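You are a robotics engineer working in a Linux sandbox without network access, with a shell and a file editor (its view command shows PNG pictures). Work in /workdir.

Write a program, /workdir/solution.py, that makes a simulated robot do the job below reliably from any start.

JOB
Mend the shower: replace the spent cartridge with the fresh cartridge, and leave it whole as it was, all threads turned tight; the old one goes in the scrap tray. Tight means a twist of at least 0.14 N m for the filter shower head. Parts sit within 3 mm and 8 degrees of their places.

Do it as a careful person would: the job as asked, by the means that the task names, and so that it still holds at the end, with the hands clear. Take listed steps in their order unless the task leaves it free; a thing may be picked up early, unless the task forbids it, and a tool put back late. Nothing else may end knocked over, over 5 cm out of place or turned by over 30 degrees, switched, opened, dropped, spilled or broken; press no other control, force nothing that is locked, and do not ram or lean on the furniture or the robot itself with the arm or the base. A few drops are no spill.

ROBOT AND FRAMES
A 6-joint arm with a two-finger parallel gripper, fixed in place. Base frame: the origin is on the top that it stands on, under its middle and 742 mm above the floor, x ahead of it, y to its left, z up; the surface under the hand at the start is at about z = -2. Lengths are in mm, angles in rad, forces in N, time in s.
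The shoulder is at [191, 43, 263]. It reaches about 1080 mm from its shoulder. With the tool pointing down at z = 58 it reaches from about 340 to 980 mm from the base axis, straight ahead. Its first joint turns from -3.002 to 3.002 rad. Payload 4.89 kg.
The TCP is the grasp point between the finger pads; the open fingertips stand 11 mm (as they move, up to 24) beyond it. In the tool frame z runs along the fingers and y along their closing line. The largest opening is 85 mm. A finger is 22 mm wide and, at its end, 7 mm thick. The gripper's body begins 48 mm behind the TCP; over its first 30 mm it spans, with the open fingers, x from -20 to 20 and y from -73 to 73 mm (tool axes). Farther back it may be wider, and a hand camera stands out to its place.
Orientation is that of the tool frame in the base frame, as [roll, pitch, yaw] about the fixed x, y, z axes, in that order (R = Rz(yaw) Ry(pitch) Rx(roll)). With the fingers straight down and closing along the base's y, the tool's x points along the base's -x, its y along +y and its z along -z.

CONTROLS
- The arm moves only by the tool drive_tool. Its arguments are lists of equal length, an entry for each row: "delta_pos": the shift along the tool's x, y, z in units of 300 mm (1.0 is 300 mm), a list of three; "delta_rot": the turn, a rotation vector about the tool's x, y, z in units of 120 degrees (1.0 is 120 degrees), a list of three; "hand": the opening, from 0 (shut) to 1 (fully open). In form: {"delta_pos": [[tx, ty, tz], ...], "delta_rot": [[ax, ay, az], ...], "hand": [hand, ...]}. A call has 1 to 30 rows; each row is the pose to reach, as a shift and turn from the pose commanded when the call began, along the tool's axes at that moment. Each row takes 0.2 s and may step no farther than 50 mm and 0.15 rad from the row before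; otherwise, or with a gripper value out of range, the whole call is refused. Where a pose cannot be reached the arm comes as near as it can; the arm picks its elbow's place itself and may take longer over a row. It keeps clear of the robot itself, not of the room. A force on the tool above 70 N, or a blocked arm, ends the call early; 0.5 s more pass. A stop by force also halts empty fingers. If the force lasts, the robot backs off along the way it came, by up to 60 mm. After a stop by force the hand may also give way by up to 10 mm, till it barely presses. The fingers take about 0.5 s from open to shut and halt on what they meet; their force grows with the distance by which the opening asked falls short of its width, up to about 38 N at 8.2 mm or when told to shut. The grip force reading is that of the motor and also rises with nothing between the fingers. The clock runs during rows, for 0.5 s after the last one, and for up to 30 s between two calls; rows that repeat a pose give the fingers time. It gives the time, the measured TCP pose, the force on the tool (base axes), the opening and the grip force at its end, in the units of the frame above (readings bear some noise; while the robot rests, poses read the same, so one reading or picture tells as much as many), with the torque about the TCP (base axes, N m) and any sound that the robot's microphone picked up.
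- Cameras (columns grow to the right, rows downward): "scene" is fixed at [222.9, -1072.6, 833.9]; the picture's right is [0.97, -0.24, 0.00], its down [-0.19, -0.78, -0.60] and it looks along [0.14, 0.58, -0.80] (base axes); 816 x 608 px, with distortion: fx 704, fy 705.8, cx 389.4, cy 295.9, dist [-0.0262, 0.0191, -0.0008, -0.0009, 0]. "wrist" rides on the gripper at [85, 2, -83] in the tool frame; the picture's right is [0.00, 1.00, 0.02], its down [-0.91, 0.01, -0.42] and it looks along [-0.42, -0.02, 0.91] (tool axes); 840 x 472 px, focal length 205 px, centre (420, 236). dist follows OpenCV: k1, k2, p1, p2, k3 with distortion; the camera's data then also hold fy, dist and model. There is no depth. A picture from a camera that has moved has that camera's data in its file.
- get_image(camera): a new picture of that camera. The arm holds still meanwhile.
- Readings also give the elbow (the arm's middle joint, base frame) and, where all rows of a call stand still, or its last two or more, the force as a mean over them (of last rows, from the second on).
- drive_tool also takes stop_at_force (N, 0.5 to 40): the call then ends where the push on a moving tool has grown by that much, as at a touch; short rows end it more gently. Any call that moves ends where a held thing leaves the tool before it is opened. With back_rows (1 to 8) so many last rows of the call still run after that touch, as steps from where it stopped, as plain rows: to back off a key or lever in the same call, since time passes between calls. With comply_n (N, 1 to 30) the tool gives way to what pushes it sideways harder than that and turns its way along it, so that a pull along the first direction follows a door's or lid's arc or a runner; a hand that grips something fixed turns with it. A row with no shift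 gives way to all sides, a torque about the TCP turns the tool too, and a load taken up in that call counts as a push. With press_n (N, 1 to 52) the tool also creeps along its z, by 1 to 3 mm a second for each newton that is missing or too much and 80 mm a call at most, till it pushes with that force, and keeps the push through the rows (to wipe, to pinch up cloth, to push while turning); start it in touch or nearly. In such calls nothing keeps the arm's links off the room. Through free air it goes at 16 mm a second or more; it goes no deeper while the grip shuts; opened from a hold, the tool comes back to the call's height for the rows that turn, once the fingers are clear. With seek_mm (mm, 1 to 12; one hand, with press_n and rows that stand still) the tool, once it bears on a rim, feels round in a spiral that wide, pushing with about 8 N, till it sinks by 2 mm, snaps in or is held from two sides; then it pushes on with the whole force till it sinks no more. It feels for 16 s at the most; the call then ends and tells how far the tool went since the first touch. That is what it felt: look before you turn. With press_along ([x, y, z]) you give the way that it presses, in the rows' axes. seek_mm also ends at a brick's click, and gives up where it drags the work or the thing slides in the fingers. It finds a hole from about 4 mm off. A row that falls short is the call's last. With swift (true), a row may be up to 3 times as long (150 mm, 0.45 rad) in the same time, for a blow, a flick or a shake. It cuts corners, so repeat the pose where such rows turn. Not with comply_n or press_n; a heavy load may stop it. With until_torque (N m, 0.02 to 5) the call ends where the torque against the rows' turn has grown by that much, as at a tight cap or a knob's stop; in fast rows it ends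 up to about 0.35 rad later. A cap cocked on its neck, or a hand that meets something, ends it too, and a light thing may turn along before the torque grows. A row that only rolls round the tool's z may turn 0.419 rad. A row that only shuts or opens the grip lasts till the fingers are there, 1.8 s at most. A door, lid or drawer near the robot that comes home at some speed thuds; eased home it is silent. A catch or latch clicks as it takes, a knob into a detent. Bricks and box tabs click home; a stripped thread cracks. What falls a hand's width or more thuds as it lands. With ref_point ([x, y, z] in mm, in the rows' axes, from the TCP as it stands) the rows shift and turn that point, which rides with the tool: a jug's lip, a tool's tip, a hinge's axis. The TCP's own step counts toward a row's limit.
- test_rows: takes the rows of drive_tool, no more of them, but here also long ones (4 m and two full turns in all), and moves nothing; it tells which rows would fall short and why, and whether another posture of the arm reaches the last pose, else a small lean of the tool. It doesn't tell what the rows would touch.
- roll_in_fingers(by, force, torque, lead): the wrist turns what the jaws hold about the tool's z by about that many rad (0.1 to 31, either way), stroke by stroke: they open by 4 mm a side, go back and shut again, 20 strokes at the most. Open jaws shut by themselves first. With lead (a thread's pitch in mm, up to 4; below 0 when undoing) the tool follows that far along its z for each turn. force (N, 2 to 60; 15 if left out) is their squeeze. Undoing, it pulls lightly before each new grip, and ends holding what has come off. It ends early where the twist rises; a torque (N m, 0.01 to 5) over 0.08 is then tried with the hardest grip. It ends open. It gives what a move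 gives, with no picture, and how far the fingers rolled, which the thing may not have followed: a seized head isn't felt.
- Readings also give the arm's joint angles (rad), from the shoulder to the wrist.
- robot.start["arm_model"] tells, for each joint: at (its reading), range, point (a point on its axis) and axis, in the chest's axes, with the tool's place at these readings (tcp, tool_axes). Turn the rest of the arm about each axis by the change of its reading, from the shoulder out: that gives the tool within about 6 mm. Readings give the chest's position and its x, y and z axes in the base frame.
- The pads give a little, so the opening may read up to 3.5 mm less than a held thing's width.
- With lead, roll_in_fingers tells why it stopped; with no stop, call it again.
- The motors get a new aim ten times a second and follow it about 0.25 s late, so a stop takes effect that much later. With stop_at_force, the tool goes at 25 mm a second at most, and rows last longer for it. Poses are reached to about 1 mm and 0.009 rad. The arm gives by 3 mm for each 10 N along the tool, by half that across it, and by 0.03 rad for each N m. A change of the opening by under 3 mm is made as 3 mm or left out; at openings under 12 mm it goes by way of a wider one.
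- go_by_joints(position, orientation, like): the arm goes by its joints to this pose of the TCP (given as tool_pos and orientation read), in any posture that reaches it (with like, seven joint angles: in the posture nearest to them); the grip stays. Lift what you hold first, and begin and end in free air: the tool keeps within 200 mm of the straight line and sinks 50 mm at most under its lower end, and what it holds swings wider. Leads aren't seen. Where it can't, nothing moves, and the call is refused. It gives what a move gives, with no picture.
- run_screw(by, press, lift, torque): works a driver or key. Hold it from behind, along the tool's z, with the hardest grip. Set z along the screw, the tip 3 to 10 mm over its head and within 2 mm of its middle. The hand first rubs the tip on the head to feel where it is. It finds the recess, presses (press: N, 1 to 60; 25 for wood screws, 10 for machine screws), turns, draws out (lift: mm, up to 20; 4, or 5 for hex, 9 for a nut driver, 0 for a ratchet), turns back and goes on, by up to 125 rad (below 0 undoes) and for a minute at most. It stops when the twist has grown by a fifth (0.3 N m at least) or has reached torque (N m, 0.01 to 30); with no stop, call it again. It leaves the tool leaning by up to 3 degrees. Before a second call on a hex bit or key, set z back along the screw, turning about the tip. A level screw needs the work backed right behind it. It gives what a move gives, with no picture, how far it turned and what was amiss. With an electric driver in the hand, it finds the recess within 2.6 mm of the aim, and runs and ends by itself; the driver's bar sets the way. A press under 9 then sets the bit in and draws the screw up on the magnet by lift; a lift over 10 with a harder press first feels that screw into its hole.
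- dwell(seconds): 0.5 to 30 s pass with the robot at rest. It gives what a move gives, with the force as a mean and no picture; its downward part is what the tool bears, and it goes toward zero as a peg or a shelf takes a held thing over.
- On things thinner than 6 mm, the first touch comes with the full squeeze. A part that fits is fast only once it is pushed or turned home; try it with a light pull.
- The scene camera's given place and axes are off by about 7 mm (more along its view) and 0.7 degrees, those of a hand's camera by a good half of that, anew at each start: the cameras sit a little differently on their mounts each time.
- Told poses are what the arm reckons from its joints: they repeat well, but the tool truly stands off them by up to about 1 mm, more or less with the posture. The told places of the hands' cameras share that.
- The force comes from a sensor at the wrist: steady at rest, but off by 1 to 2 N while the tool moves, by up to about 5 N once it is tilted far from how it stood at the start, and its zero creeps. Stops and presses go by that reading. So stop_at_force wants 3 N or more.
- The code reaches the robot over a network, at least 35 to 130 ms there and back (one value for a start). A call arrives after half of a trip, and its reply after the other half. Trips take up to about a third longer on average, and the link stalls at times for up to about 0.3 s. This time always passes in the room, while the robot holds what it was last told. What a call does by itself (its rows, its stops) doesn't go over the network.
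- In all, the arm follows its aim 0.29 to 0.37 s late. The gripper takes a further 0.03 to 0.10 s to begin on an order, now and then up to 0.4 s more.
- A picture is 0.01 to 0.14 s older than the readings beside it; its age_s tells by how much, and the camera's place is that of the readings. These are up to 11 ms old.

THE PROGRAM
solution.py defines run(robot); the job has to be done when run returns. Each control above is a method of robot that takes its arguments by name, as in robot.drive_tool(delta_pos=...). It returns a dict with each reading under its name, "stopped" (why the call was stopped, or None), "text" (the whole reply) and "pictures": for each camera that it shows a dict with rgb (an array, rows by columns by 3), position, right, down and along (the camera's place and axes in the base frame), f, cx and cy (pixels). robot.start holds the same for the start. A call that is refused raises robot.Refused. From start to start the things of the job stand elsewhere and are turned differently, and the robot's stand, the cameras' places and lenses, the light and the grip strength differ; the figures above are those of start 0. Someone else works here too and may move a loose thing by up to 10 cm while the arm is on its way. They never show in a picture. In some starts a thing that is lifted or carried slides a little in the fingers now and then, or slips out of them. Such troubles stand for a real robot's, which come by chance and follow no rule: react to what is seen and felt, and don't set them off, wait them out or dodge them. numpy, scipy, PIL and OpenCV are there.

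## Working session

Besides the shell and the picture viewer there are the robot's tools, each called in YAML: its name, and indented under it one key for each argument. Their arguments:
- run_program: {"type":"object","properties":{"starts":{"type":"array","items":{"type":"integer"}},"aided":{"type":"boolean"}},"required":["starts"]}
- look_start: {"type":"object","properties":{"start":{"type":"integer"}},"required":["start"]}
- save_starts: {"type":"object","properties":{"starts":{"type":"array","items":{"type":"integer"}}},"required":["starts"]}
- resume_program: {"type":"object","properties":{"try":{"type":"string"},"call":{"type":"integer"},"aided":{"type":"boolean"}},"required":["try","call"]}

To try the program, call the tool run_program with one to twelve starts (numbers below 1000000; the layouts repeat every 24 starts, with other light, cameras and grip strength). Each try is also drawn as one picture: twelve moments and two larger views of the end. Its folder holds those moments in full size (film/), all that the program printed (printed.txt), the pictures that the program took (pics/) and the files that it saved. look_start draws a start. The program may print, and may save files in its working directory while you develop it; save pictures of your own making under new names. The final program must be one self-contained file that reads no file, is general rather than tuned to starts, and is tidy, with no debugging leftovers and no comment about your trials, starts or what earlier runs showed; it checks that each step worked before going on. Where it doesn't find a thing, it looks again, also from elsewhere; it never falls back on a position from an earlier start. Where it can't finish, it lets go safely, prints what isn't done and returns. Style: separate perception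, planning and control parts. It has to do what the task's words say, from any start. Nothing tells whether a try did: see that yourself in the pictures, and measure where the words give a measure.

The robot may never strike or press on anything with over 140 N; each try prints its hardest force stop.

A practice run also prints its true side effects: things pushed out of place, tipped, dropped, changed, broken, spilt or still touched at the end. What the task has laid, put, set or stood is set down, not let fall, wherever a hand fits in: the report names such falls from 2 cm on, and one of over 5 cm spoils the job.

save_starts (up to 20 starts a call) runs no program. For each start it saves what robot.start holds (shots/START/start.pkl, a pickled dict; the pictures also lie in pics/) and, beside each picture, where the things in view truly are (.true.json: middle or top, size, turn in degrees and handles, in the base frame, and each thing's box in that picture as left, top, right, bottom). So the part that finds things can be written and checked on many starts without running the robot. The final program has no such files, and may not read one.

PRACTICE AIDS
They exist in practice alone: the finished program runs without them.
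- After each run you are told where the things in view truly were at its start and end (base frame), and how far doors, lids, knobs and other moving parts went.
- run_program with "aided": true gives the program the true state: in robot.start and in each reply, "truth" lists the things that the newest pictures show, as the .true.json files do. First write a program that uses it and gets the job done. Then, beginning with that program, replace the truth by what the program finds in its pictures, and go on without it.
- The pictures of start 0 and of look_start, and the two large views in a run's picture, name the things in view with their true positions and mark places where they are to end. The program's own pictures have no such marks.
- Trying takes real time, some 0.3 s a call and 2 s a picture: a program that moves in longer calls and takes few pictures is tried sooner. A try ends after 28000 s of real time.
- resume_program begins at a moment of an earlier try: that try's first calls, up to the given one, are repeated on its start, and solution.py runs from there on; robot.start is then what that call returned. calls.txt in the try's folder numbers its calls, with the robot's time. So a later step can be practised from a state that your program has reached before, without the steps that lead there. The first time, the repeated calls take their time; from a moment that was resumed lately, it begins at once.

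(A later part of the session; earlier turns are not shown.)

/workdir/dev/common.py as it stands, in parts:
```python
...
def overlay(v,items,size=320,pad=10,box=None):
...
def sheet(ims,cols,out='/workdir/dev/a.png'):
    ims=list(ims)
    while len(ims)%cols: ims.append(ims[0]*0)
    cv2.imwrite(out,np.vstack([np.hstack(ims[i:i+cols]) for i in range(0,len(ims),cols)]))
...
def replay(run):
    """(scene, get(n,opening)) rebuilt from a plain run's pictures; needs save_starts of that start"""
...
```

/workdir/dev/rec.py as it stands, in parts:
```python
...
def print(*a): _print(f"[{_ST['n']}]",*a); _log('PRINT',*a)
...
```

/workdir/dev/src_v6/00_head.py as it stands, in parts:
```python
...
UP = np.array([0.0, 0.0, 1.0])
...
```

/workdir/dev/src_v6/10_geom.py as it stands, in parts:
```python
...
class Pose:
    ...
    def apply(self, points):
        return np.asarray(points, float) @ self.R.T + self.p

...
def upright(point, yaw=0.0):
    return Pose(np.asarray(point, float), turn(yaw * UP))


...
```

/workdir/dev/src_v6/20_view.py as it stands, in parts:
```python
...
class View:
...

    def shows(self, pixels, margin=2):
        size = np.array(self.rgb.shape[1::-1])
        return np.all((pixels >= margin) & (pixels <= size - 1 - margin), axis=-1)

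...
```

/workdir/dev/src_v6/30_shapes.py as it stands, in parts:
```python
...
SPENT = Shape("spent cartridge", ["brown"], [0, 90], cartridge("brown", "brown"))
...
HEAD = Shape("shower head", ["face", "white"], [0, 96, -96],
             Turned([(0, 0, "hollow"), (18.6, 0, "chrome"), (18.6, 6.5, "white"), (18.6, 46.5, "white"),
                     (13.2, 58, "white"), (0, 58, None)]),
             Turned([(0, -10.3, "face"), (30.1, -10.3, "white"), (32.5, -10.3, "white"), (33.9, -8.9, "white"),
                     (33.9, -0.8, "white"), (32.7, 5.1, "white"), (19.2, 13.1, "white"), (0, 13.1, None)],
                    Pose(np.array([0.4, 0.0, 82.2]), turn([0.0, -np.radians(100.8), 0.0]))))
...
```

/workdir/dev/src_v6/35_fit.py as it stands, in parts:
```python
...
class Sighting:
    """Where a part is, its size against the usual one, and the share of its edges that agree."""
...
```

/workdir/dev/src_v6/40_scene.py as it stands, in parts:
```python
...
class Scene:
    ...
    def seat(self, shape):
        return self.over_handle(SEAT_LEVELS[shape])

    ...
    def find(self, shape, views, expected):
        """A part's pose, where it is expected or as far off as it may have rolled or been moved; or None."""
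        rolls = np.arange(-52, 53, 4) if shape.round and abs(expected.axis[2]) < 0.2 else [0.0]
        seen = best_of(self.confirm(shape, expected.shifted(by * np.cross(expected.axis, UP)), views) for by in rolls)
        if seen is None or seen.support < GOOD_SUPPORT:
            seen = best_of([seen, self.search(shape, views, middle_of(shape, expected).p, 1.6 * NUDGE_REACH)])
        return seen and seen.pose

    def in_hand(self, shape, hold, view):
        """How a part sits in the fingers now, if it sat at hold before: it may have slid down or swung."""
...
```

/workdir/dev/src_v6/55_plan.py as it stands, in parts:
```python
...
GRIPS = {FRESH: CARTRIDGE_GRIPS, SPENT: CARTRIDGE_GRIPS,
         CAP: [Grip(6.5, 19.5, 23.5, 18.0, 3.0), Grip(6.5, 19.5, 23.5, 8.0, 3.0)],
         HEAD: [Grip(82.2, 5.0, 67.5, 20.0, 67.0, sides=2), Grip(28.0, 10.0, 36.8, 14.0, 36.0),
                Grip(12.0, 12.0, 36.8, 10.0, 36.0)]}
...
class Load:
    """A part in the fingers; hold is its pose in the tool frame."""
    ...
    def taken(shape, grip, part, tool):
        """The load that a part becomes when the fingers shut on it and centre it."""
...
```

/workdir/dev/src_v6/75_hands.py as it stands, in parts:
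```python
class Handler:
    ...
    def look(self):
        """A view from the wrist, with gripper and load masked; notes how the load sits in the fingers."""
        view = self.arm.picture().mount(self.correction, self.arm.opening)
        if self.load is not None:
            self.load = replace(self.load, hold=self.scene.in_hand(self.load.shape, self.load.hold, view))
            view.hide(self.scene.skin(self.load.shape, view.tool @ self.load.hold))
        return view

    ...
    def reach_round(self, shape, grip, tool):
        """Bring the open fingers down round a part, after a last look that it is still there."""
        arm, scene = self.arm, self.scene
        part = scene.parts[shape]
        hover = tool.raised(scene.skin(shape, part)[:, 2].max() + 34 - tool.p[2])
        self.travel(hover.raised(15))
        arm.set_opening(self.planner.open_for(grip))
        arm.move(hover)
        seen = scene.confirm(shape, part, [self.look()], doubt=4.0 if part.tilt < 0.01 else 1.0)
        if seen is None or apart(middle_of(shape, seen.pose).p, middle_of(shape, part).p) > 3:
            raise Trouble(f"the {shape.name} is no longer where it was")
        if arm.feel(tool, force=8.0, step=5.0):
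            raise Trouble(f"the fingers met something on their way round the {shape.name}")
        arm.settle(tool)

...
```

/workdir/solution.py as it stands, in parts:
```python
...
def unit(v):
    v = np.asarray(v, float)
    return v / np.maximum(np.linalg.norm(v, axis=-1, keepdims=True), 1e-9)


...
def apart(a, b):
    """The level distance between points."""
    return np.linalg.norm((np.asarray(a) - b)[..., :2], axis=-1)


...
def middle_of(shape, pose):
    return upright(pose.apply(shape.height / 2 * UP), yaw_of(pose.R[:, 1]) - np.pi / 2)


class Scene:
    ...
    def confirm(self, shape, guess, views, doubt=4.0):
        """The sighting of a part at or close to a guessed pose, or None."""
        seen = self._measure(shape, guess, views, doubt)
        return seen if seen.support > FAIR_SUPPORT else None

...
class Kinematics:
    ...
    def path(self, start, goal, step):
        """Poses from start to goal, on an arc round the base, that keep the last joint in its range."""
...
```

```bash
cd /workdir/dev && cat > t6001.py <<'E'
from common import *; from sol import *
s,get=replay('044_start6001'); del s.parts[HEAD]; ims=[]
s.parts[SPENT]=s.seat(SPENT)
p=s.find(SPENT,[get(194),get(196)],s.parts[SPENT]); h=get(201,43)
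g=GRIPS[SPENT][0]; tool=Pose(p.apply(g.level*s.scale*UP),h.tool.R)@upright(-g.depth*UP)
L=Load.taken(SPENT,g,p,tool); hold=L.hold; print(np.degrees(L.lean),hold.p)
for k in (211,214):
    v=get(k,22.4*s.scale); ims.append(overlay(v,[(SPENT,Sighting(v.tool@hold,s.scale))],300,25))
    hold=s.in_hand(SPENT,hold,v); print(np.degrees(replace(L,hold=hold).lean),hold.p)
    ims.append(overlay(v,[(SPENT,Sighting(v.tool@hold,s.scale))],300,25))
sheet(ims,4)
E
python t6001.py
```

```text
37.000395304983705 [46.01 -0.   77.05]
28.58203689723176 [39.09  0.39 88.12]
27.089505234702834 [37.25  0.46 89.31]
```

View /workdir/dev/a.png

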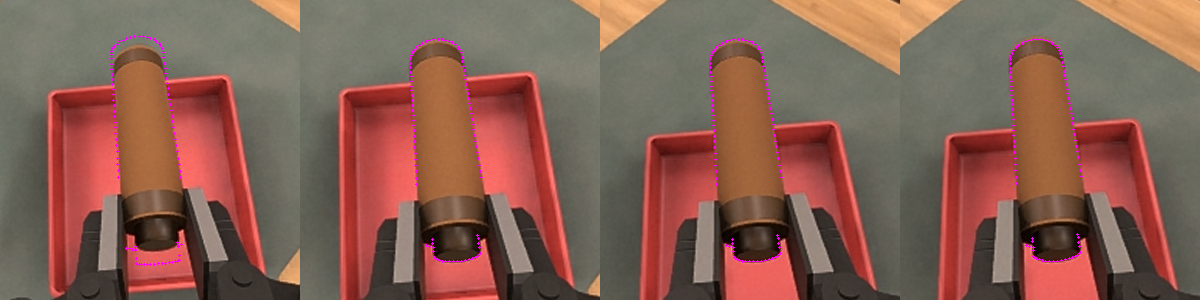

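```bash
cd /workdir && python - <<'E'
import sys; sys.path.insert(0,'dev'); from ed import *
sub('src/20_view.py','''    def shows(self, pixels, margin=2):
''','''    def seeming_gap(self, point, other):
        """The distance between two points, with little weight on depth, which one picture hardly tells."""
        ray, gap = unit(point - self.camera.p), other - point
        return np.linalg.norm(gap - 0.6 * (gap @ ray) * ray)

    def shows(self, pixels, margin=2):
''')
sub('src/75_hands.py','''        seen = scene.confirm(shape, part, [self.look()], doubt=4.0 if part.tilt < 0.01 else 1.0)
        if seen is None or apart(middle_of(shape, seen.pose).p, middle_of(shape, part).p) > 3:
''','''        view = self.look()
        seen = scene.confirm(shape, part, [view], doubt=4.0 if part.tilt < 0.01 else 1.0)
        if seen is None or view.seeming_gap(middle_of(shape, part).p, middle_of(shape, seen.pose).p) > 3:
''')
E
dev/build.sh && python dev/unused.py; awk 'length>120' solution.py | wc -l; diff dev/solution_044.py solution.py
```

```text
unused ['__init__', '__matmul__']
0
233a234,238
>     def seeming_gap(self, point, other):
>         """The distance between two points, with little weight on depth, which one picture hardly tells."""
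>         ray, gap = unit(point - self.camera.p), other - point
>         return np.linalg.norm(gap - 0.6 * (gap @ ray) * ray)
> 
1693,1694c1698,1700
<         seen = scene.confirm(shape, part, [self.look()], doubt=4.0 if part.tilt < 0.01 else 1.0)
<         if seen is None or apart(middle_of(shape, seen.pose).p, middle_of(shape, part).p) > 3:
---
>         view = self.look()
>         seen = scene.confirm(shape, part, [view], doubt=4.0 if part.tilt < 0.01 else 1.0)
>         if seen is None or view.seeming_gap(middle_of(shape, part).p, middle_of(shape, seen.pose).p) > 3:
```

run_program:
  starts: [6012,6013,6014,6015,6016,6017,6018,6019,6020,6021,6022,6023]

```text
start 6012: the program ran to its end; ended at 705 s after 399 calls; force stops 0; side effects: none; picture: runs/046_start6012/film.png
truly, at the start (base frame, mm): clamped shower handle middle [332.0, -405.0, 51.0], turned -80.0 degrees; fresh cartridge middle [411.0, -182.0, 40.0], turned 47.0 degrees; filter shower head middle [332.0, -405.0, 152.0], turned -80.0 degrees; scrap tray top [456.0, -699.0, 2.0], turned 32.0 degrees; blue pyjama top middle [268.0, 66.0, 24.0], its own corners (two of the hem, then the upper outer ends) [[323.0, -20.0, -6.0], [304.0, 70.0, -8.0], [321.0, 150.0, -6.0], [184.0, 9.0, -9.0]], the middle of its top edge [206.0, 148.0, 1.0], 23% lying open
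truly, at the end (base frame, mm): clamped shower handle middle [333.0, -405.0, 51.0], turned -80.0 degrees; filter shower head middle [333.0, -405.0, 152.0], turned -83.0 degrees; spent cartridge middle [455.0, -697.0, 13.0], turned 122.0 degrees; scrap tray top [456.0, -699.0, 2.0], turned 32.0 degrees; shower kit board middle [420.0, -464.0, 8.0], turned -77.0 degrees
Trying again: a move was cut short (stopped in row 3: the held thing left the tool; the commanded pose is now the measured one).
The shower is mended.

start 6013: the program ran to its end; ended at 632 s after 321 calls; force stops 0; side effects: none; picture: runs/046_start6013/film.png
truly, at the start (base frame, mm): clamped shower handle middle [876.0, 1.0, -50.0], turned 120.0 degrees; fresh cartridge middle [934.0, -138.0, -61.0], turned -175.0 degrees; filter shower head middle [876.0, 1.0, 61.0], turned 128.0 degrees; scrap tray top [956.0, 210.0, -102.0], turned -122.0 degrees; brown hand towel middle [300.0, -16.0, -1.0], its own corners [[441.0, 233.0, -1.0], [125.0, 205.0, -1.0], [163.0, -255.0, -1.0], [480.0, -227.0, -1.0]], 100% lying open; sun milk drawer middle [403.0, -302.0, -142.0], slid to 41.4 (shut 0.0, open 216.0)
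truly, at the end (base frame, mm): clamped shower handle middle [875.0, 1.0, -50.0], turned 119.0 degrees; filter shower head middle [875.0, 1.0, 58.0], turned 117.0 degrees; spent cartridge middle [956.0, 217.0, -91.0], turned -3.0 degrees; scrap tray top [956.0, 210.0, -102.0], turned -122.0 degrees; shower filter leaflet middle [644.0, -39.0, 19.0], turned 93.0 degrees; shower kit board middle [925.0, -26.0, -95.0], turned 93.0 degrees; scrap tray middle [956.0, 210.0, -91.0], turned -122.0 degrees
truly, parts that move: sun milk drawer slides from 0 (shut) to 216 (open) mm: 41.4 at the start, 41.4 to 41.4 on the way, 41.4 at the end
The shower is mended.

start 6014: the program ran to its end; ended at 706 s after 362 calls; force stops 0; side effects: none; picture: runs/046_start6014/film.png
truly, at the start (base frame, mm): clamped shower handle middle [310.0, -372.0, 54.0], turned -56.0 degrees; fresh cartridge middle [325.0, -241.0, 43.0], turned -149.0 degrees; filter shower head middle [310.0, -372.0, 161.0], turned 129.0 degrees; scrap tray top [374.0, -695.0, 3.0], turned -97.0 degrees; scrap tray middle [374.0, -695.0, 13.0], turned -97.0 degrees
truly, at the end (base frame, mm): clamped shower handle middle [311.0, -372.0, 54.0], turned -56.0 degrees; filter shower head middle [311.0, -372.0, 159.0], turned -58.0 degrees; spent cartridge middle [374.0, -704.0, 14.0], turned 83.0 degrees; scrap tray top [374.0, -695.0, 3.0], turned -97.0 degrees; shower kit board middle [385.0, -448.0, 9.0], turned -82.0 degrees; shower filter leaflet middle [663.0, -386.0, 124.0], turned -82.0 degrees
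The shower is mended.

start 6015: the program ran to its end; ended at 742 s after 357 calls; force stops 0; side effects: none; picture: runs/046_start6015/film.png
truly, at the start (base frame, mm): clamped shower handle middle [342.0, -354.0, 59.0], turned -147.0 degrees; fresh cartridge middle [358.0, -233.0, 47.0], turned -150.0 degrees; filter shower head middle [342.0, -354.0, 170.0], turned 161.0 degrees; scrap tray top [423.0, -706.0, 6.0], turned -129.0 degrees
truly, at the end (base frame, mm): clamped shower handle middle [342.0, -354.0, 59.0], turned -146.0 degrees; filter shower head middle [342.0, -354.0, 167.0], turned -149.0 degrees; spent cartridge middle [422.0, -705.0, 18.0], turned 126.0 degrees; scrap tray top [423.0, -706.0, 6.0], turned -129.0 degrees; shower kit board middle [377.0, -466.0, 13.0], turned -78.0 degrees; shower filter leaflet middle [670.0, -409.0, 127.0], turned -80.0 degrees
The shower is mended.

start 6016: the program ran to its end; ended at 848 s after 442 calls; force stops 0; side effects: none; picture: runs/046_start6016/film.png
truly, at the start (base frame, mm): clamped shower handle middle [258.0, -548.0, 56.0], turned -128.0 degrees; fresh cartridge middle [325.0, -258.0, 45.0], turned -105.0 degrees; filter shower head middle [258.0, -548.0, 164.0], turned -79.0 degrees; scrap tray top [249.0, -763.0, 4.0], turned -100.0 degrees
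truly, at the end (base frame, mm): clamped shower handle middle [258.0, -548.0, 56.0], turned -128.0 degrees; filter shower head middle [258.0, -548.0, 164.0], turned -127.0 degrees; spent cartridge middle [254.0, -743.0, 16.0], turned 94.0 degrees; scrap tray top [247.0, -761.0, 4.0], turned -101.0 degrees; shower kit board middle [290.0, -515.0, 11.0], turned -88.0 degrees; scrap tray middle [247.0, -761.0, 14.0], turned -101.0 degrees; shower filter leaflet middle [575.0, -539.0, 125.0], turned -88.0 degrees
The shower is mended.

start 6017: the program ran to its end; ended at 1294 s after 701 calls; force stops 0; side effects: none; picture: runs/046_start6017/film.png
truly, at the start (base frame, mm): clamped shower handle middle [901.0, 42.0, -54.0], turned 126.0 degrees; fresh cartridge middle [925.0, -224.0, -65.0], turned -55.0 degrees; filter shower head middle [901.0, 42.0, 49.0], turned 126.0 degrees; scrap tray top [957.0, 253.0, -104.0], turned 137.0 degrees; brown hand towel middle [303.0, 25.0, -3.0], its own corners [[430.0, 281.0, -2.0], [116.0, 236.0, -2.0], [180.0, -221.0, -2.0], [494.0, -176.0, -2.0]], 100% lying open
truly, at the end (base frame, mm): clamped shower handle middle [902.0, 45.0, -54.0], turned 123.0 degrees; filter shower head middle [902.0, 45.0, 49.0], turned 123.0 degrees; spent cartridge middle [950.0, 240.0, -92.0], turned -149.0 degrees; scrap tray top [958.0, 253.0, -104.0], turned 137.0 degrees; shower kit board middle [923.0, 22.0, -98.0], turned 95.0 degrees; shower filter leaflet middle [639.0, 75.0, 17.0], turned 97.0 degrees; scrap tray middle [958.0, 253.0, -92.0], turned 137.0 degrees
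Trying again: a move was cut short (stopped in row 7: the held thing left the tool; the commanded pose is now the measured one).
Trying again: the handle is not as it was left.
The shower is mended.

start 6018: the program ran to its end; ended at 665 s after 347 calls; force stops 0; side effects: none; picture: runs/046_start6018/film.png
truly, at the start (base frame, mm): clamped shower handle middle [899.0, 129.0, -52.0], turned 141.0 degrees; fresh cartridge middle [965.0, -94.0, -63.0], turned -48.0 degrees; filter shower head middle [899.0, 129.0, 53.0], turned -25.0 degrees; scrap tray top [941.0, 399.0, -102.0], turned 101.0 degrees; brown hand towel middle [293.0, 107.0, -1.0], its own corners [[402.0, 371.0, -1.0], [92.0, 305.0, -1.0], [187.0, -147.0, -1.0], [497.0, -80.0, -1.0]], 100% lying open; shower filter leaflet middle [640.0, 124.0, 18.0], turned 98.0 degrees
truly, at the end (base frame, mm): clamped shower handle middle [898.0, 129.0, -52.0], turned 141.0 degrees; filter shower head middle [898.0, 129.0, 51.0], turned 145.0 degrees; spent cartridge middle [942.0, 398.0, -91.0], turned -4.0 degrees; scrap tray top [942.0, 399.0, -102.0], turned 101.0 degrees; shower kit board middle [933.0, 175.0, -96.0], turned 101.0 degrees; shower filter leaflet middle [640.0, 124.0, 18.0], turned 98.0 degrees; scrap tray middle [942.0, 399.0, -91.0], turned 101.0 degrees
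The shower is mended.

start 6019: the program ran to its end; ended at 592 s after 326 calls; force stops 0; side effects: none; picture: runs/046_start6019/film.png
truly, at the start (base frame, mm): clamped shower handle middle [224.0, -464.0, 61.0], turned -123.0 degrees; fresh cartridge middle [280.0, -315.0, 50.0], turned -139.0 degrees; filter shower head middle [224.0, -464.0, 166.0], turned -123.0 degrees; scrap tray top [161.0, -788.0, 9.0], turned 121.0 degrees; shower kit board middle [230.0, -565.0, 16.0], turned -97.0 degrees
truly, at the end (base frame, mm): clamped shower handle middle [225.0, -464.0, 61.0], turned -122.0 degrees; filter shower head middle [225.0, -464.0, 166.0], turned -120.0 degrees; spent cartridge middle [157.0, -798.0, 20.0], turned -151.0 degrees; scrap tray top [161.0, -788.0, 9.0], turned 121.0 degrees; shower kit board middle [229.0, -565.0, 16.0], turned -97.0 degrees; shower filter leaflet middle [501.0, -633.0, 130.0], turned -98.0 degrees
The shower is mended.

start 6020: the program ran to its end; ended at 694 s after 372 calls; force stops 0; side effects: none; picture: runs/046_start6020/film.png
truly, at the start (base frame, mm): clamped shower handle middle [329.0, -371.0, 61.0], turned -65.0 degrees; fresh cartridge middle [355.0, -141.0, 50.0], turned 176.0 degrees; filter shower head middle [329.0, -371.0, 164.0], turned 8.0 degrees; scrap tray top [411.0, -697.0, 11.0], turned -5.0 degrees; shower filter leaflet middle [676.0, -382.0, 132.0], turned -77.0 degrees
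truly, at the end (base frame, mm): clamped shower handle middle [329.0, -372.0, 61.0], turned -65.0 degrees; filter shower head middle [329.0, -372.0, 164.0], turned -66.0 degrees; spent cartridge middle [413.0, -681.0, 22.0], turned 100.0 degrees; scrap tray top [411.0, -697.0, 11.0], turned -5.0 degrees; shower kit board middle [399.0, -458.0, 17.0], turned -77.0 degrees; shower filter leaflet middle [676.0, -382.0, 132.0], turned -77.0 degrees
The shower is mended.

start 6021: the program ran to its end; ended at 670 s after 387 calls; force stops 0; side effects: none; picture: runs/046_start6021/film.png
truly, at the start (base frame, mm): clamped shower handle middle [880.0, 146.0, -48.0], turned 112.0 degrees; fresh cartridge middle [955.0, -52.0, -59.0], turned 59.0 degrees; filter shower head middle [880.0, 146.0, 56.0], turned 112.0 degrees; scrap tray top [877.0, 404.0, -99.0], turned 138.0 degrees; brown hand towel middle [292.0, 69.0, 2.0], its own corners [[385.0, 339.0, 2.0], [79.0, 253.0, 2.0], [202.0, -192.0, 2.0], [508.0, -106.0, 2.0]], 100% lying open; shower filter leaflet middle [638.0, 129.0, 22.0], turned 103.0 degrees
truly, at the end (base frame, mm): clamped shower handle middle [879.0, 146.0, -48.0], turned 112.0 degrees; filter shower head middle [879.0, 146.0, 56.0], turned 110.0 degrees; spent cartridge middle [876.0, 414.0, -87.0], turned 18.0 degrees; scrap tray top [877.0, 404.0, -99.0], turned 138.0 degrees; shower kit board middle [916.0, 165.0, -92.0], turned 104.0 degrees; shower filter leaflet middle [638.0, 129.0, 22.0], turned 103.0 degrees; scrap tray middle [877.0, 404.0, -87.0], turned 138.0 degrees
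The shower is mended.

start 6022: the program ran to its end; ended at 622 s after 331 calls; force stops 0; side effects: none; picture: runs/046_start6022/film.png
truly, at the start (base frame, mm): clamped shower handle middle [314.0, -452.0, 56.0], turned -95.0 degrees; fresh cartridge middle [295.0, -327.0, 45.0], turned 77.0 degrees; filter shower head middle [314.0, -452.0, 159.0], turned -95.0 degrees; scrap tray top [338.0, -674.0, 5.0], turned 8.0 degrees
truly, at the end (base frame, mm): clamped shower handle middle [314.0, -452.0, 56.0], turned -95.0 degrees; filter shower head middle [314.0, -452.0, 159.0], turned -98.0 degrees; spent cartridge middle [337.0, -673.0, 16.0], turned 98.0 degrees; scrap tray top [338.0, -674.0, 5.0], turned 8.0 degrees; shower kit board middle [339.0, -444.0, 12.0], turned -83.0 degrees; scrap tray middle [338.0, -674.0, 16.0], turned 8.0 degrees; shower filter leaflet middle [635.0, -449.0, 126.0], turned -84.0 degrees
The shower is mended.

start 6023: the program ran to its end; ended at 670 s after 361 calls; force stops 0; side effects: none; picture: runs/046_start6023/film.png
truly, at the start (base frame, mm): clamped shower handle middle [405.0, -424.0, 62.0], turned -62.0 degrees; fresh cartridge middle [343.0, -275.0, 51.0], turned -21.0 degrees; filter shower head middle [405.0, -424.0, 171.0], turned -62.0 degrees; scrap tray top [460.0, -715.0, 9.0], turned 126.0 degrees
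truly, at the end (base frame, mm): clamped shower handle middle [406.0, -424.0, 62.0], turned -62.0 degrees; filter shower head middle [406.0, -424.0, 171.0], turned -66.0 degrees; spent cartridge middle [459.0, -711.0, 21.0], turned 50.0 degrees; scrap tray top [461.0, -711.0, 9.0], turned 124.0 degrees; shower kit board middle [417.0, -485.0, 16.0], turned -78.0 degrees; shower filter leaflet middle [682.0, -401.0, 130.0], turned -79.0 degrees
The shower is mended.
```

View /workdir/runs/046_start6017/film.png

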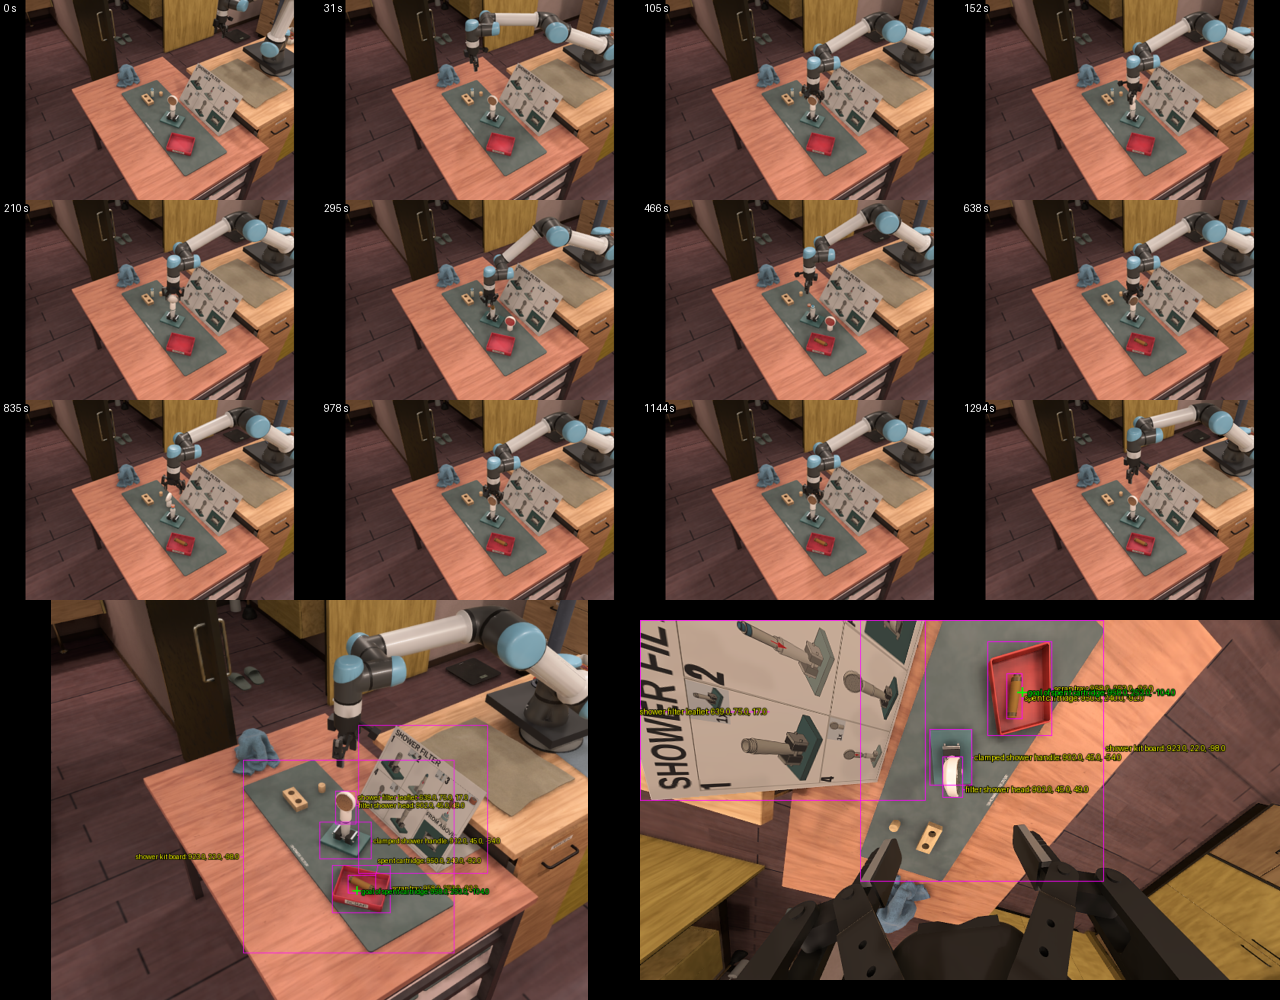

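View /workdir/runs/046_start6012/film.png

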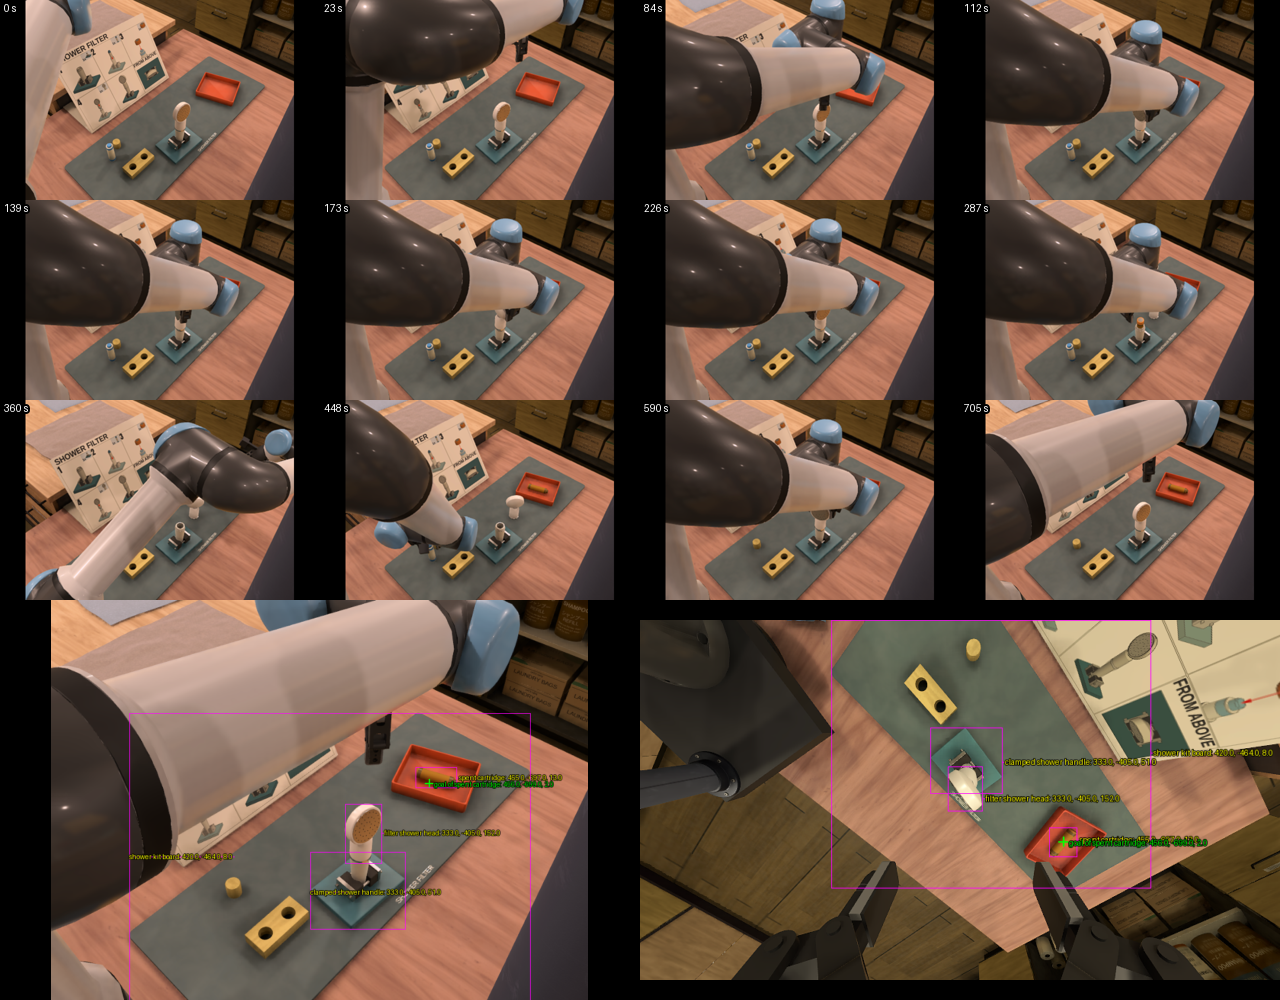

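```bash
cd /workdir && cp solution.py dev/solution_046.py; ls runs/046_start6012/film; python - <<'E'
import cv2,glob,numpy as np
ims=[]
for s in range(6012,6024):
    im=cv2.imread(f'runs/046_start{s}/film.png')[600:1000,50:590]; im=cv2.resize(im,(432,320),interpolation=cv2.INTER_AREA)
    cv2.putText(im,str(s),(5,20),0,.7,(255,255,255),2); ims.append(im)
cv2.imwrite('dev/ends.png',np.vstack([np.hstack(ims[i:i+4]) for i in (0,4,8)]))
E
```

```text
00_0s.png
01_23s.png
02_84s.png
03_112s.png
04_139s.png
05_173s.png
06_226s.png
07_287s.png
08_360s.png
09_448s.png
10_590s.png
11_705s.png
```

View /workdir/dev/ends.png

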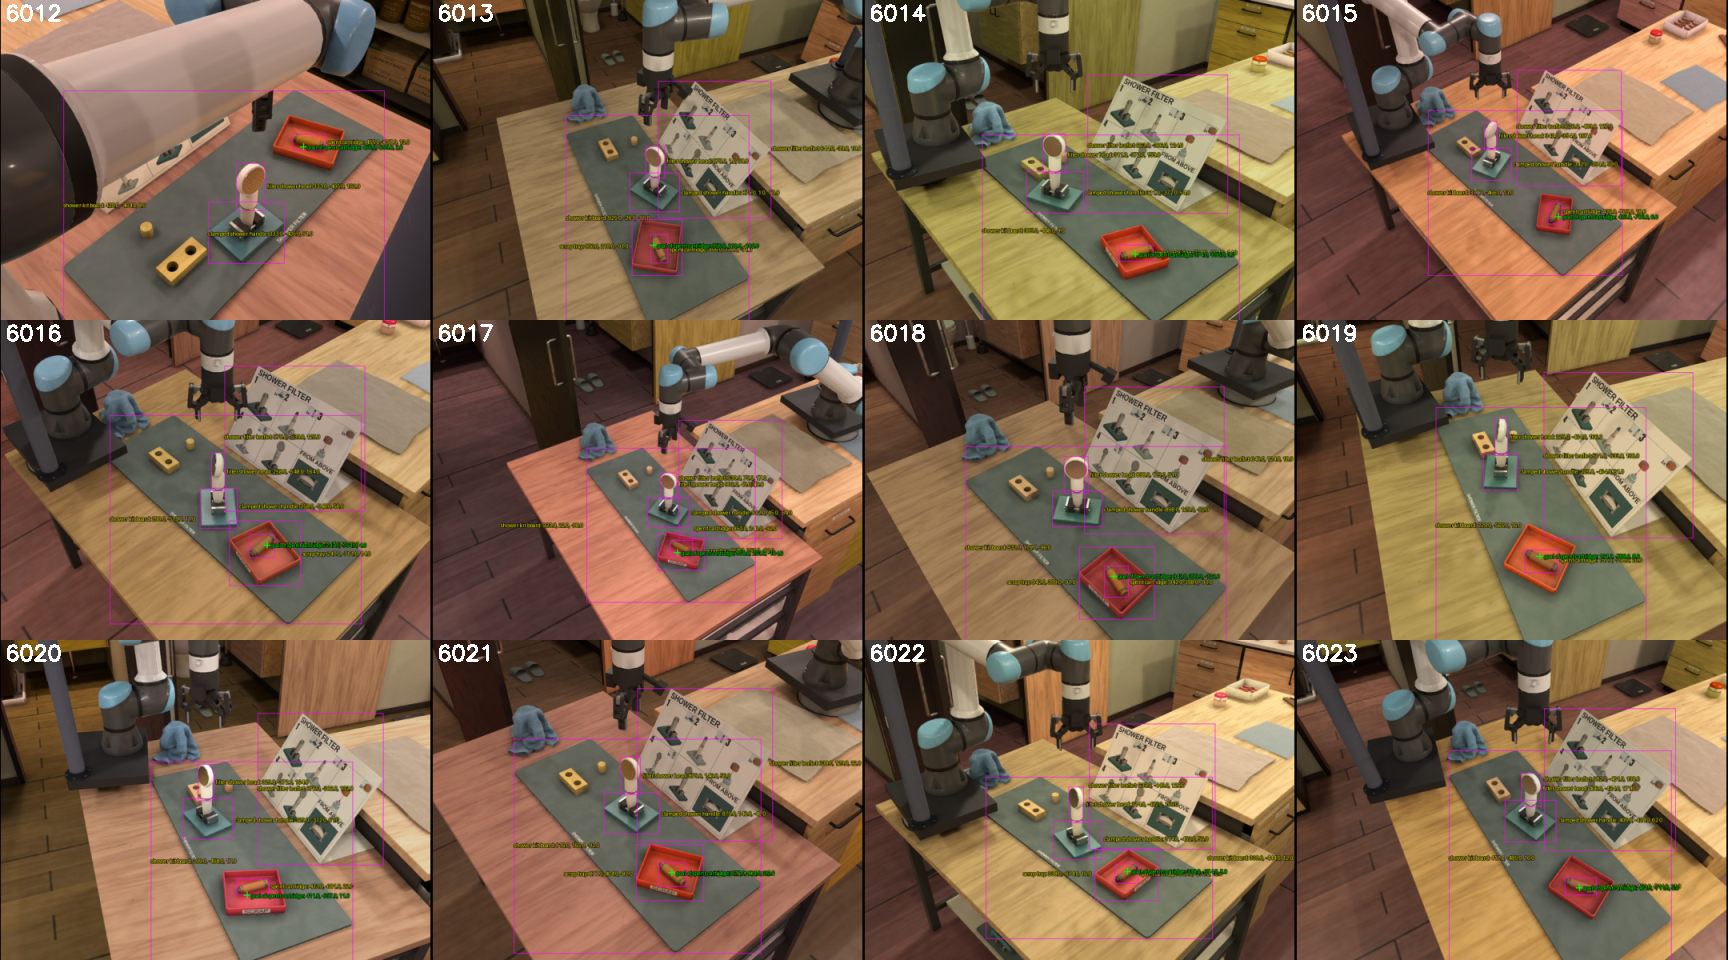

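```bash
cd /workdir && python - <<'E'
import cv2,glob,numpy as np
for s,lo,hi in ((6012,16,58),(6017,16,72)):
    F=sorted(glob.glob(f'runs/046_start{s}/pics/*_wrist.png'),key=lambda f:int(f.split('/')[-1].split('_')[0]))[1:]
    T=[l.split()[1] for l in open(f'runs/046_start{s}/calls.txt') if 'get_image' in l][1:]
    ims=[]
    for f,t in list(zip(F,T))[lo:hi]:
        im=cv2.resize(cv2.imread(f)[90:400,220:620],(200,155),interpolation=cv2.INTER_AREA); cv2.putText(im,t,(3,14),0,.5,(255,255,255),1); ims.append(im)
    while len(ims)%7: ims.append(ims[0]*0)
    cv2.imwrite(f'dev/w{s}.png',np.vstack([np.hstack(ims[i:i+7]) for i in range(0,len(ims),7)])); print(len(F))
E
```

```text
63
96
```

View /workdir/dev/w6012.png

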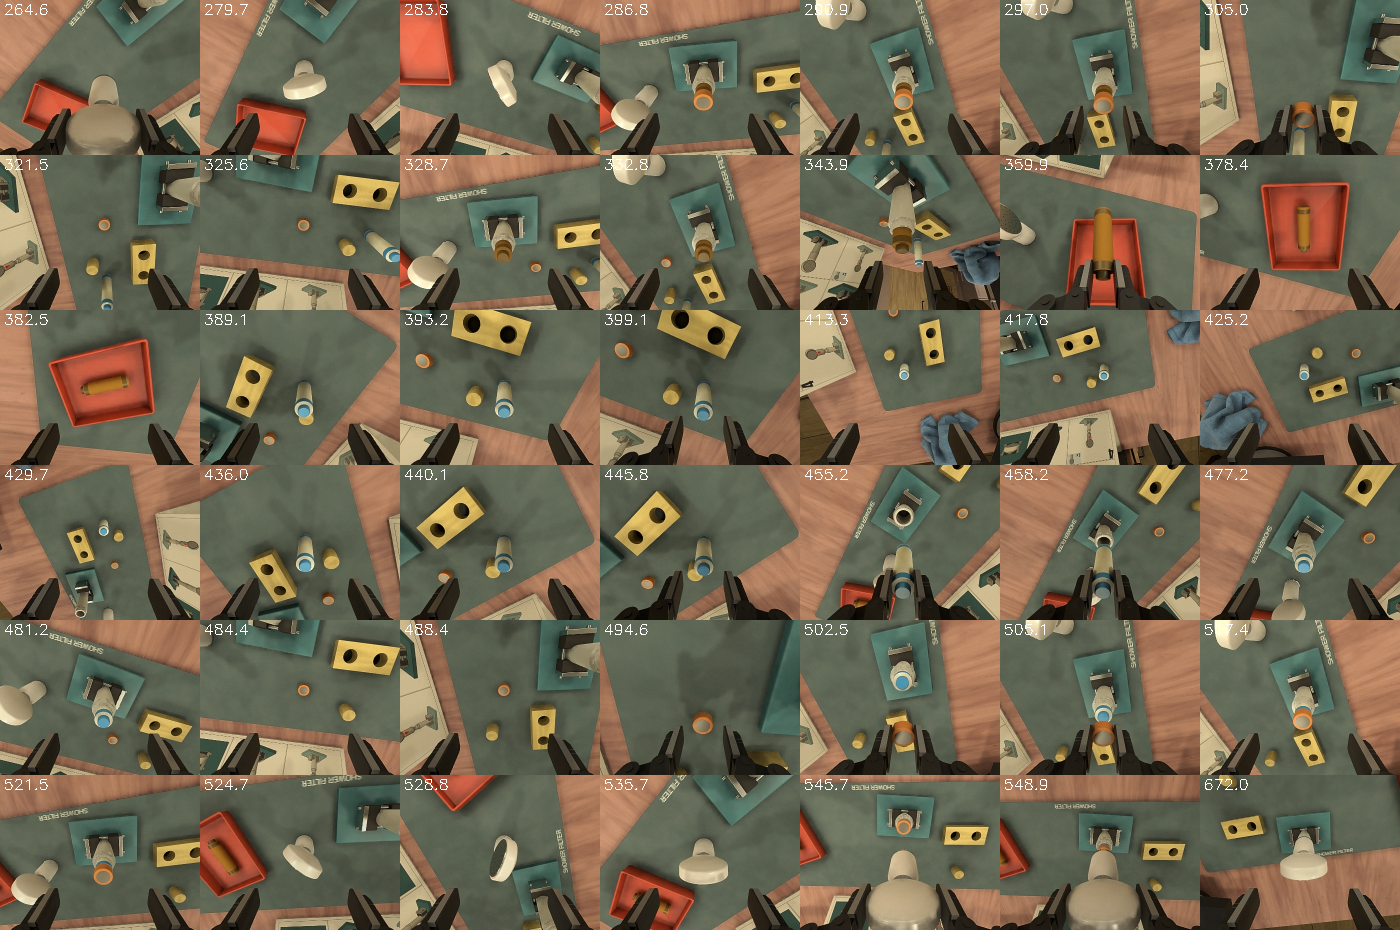

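View /workdir/dev/w6017.png

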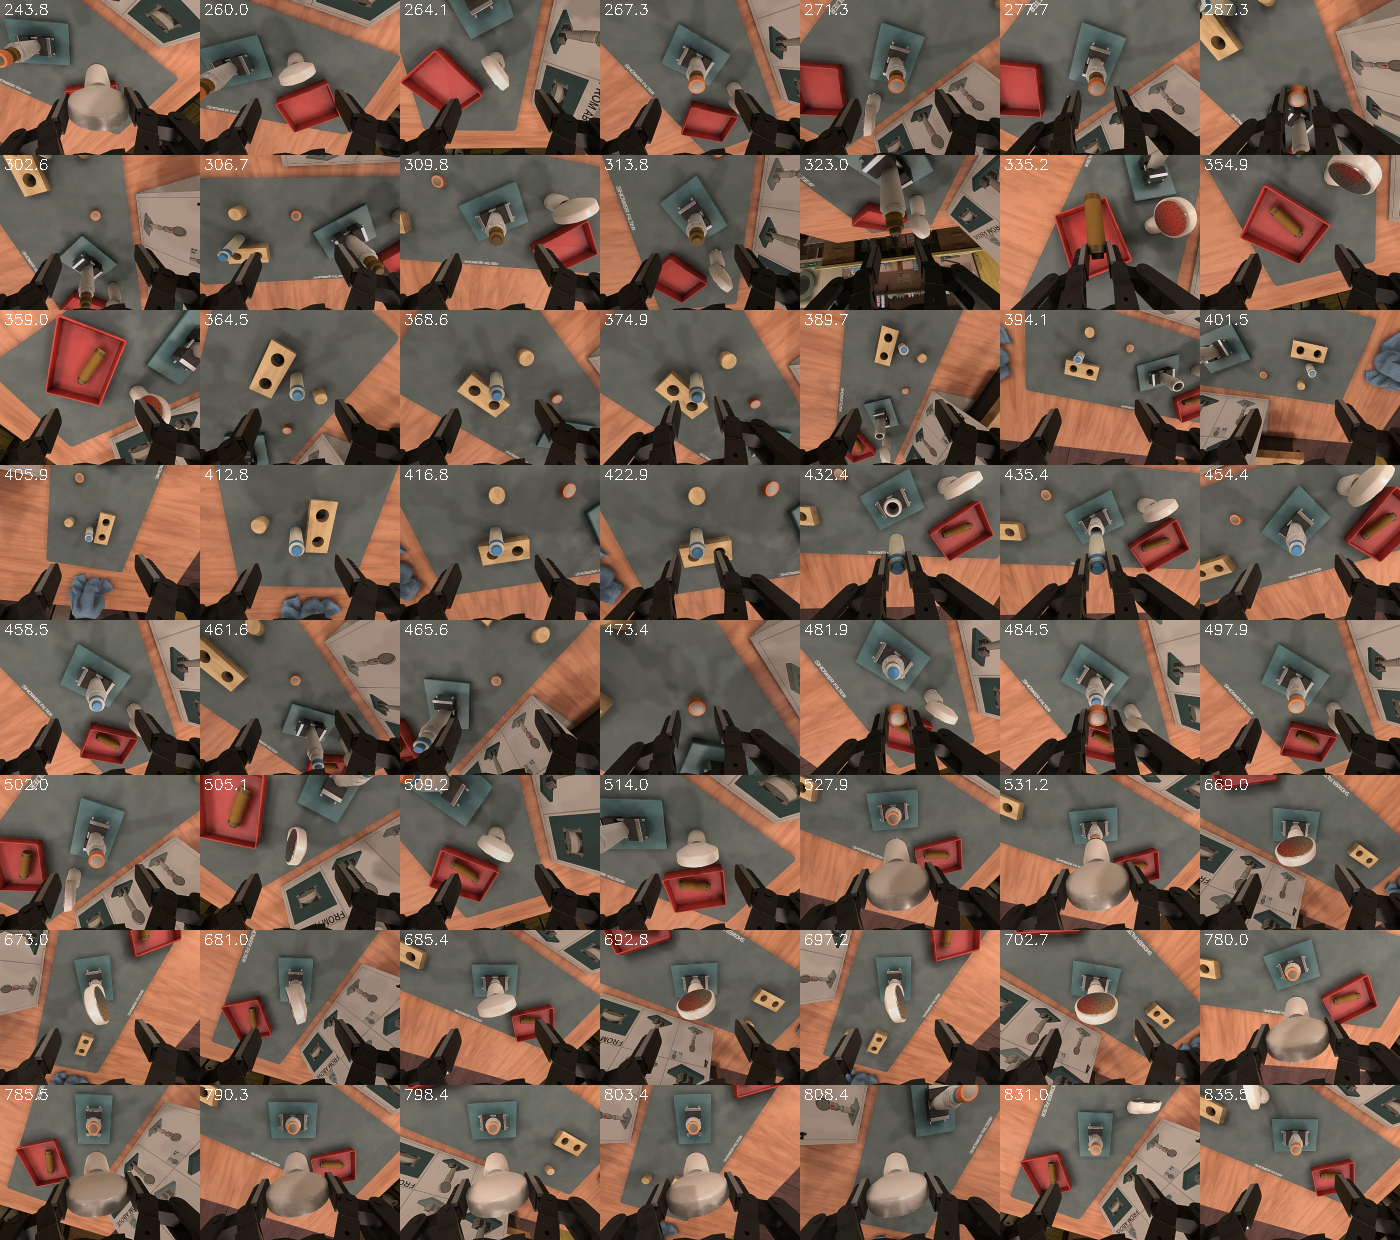

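```bash
cd /workdir && cmp solution.py dev/solution_046.py && grep -n -E "open\(|pickle|imwrite|truth|np\.save|np\.load" solution.py; grep -n "print(" solution.py
```

```text
2054:            print(f"The head is tight, but {np.degrees(abs(askew)):.0f} degrees out of line with the clamp.")
2080:                print(f"Trying again: {trouble}.")
2092:            print("The shower is mended.")
2095:            print(f"Stopped because {trouble}. Not done: {undone}.")
2100:            print(f"The hand could not withdraw: {trouble}.")
```

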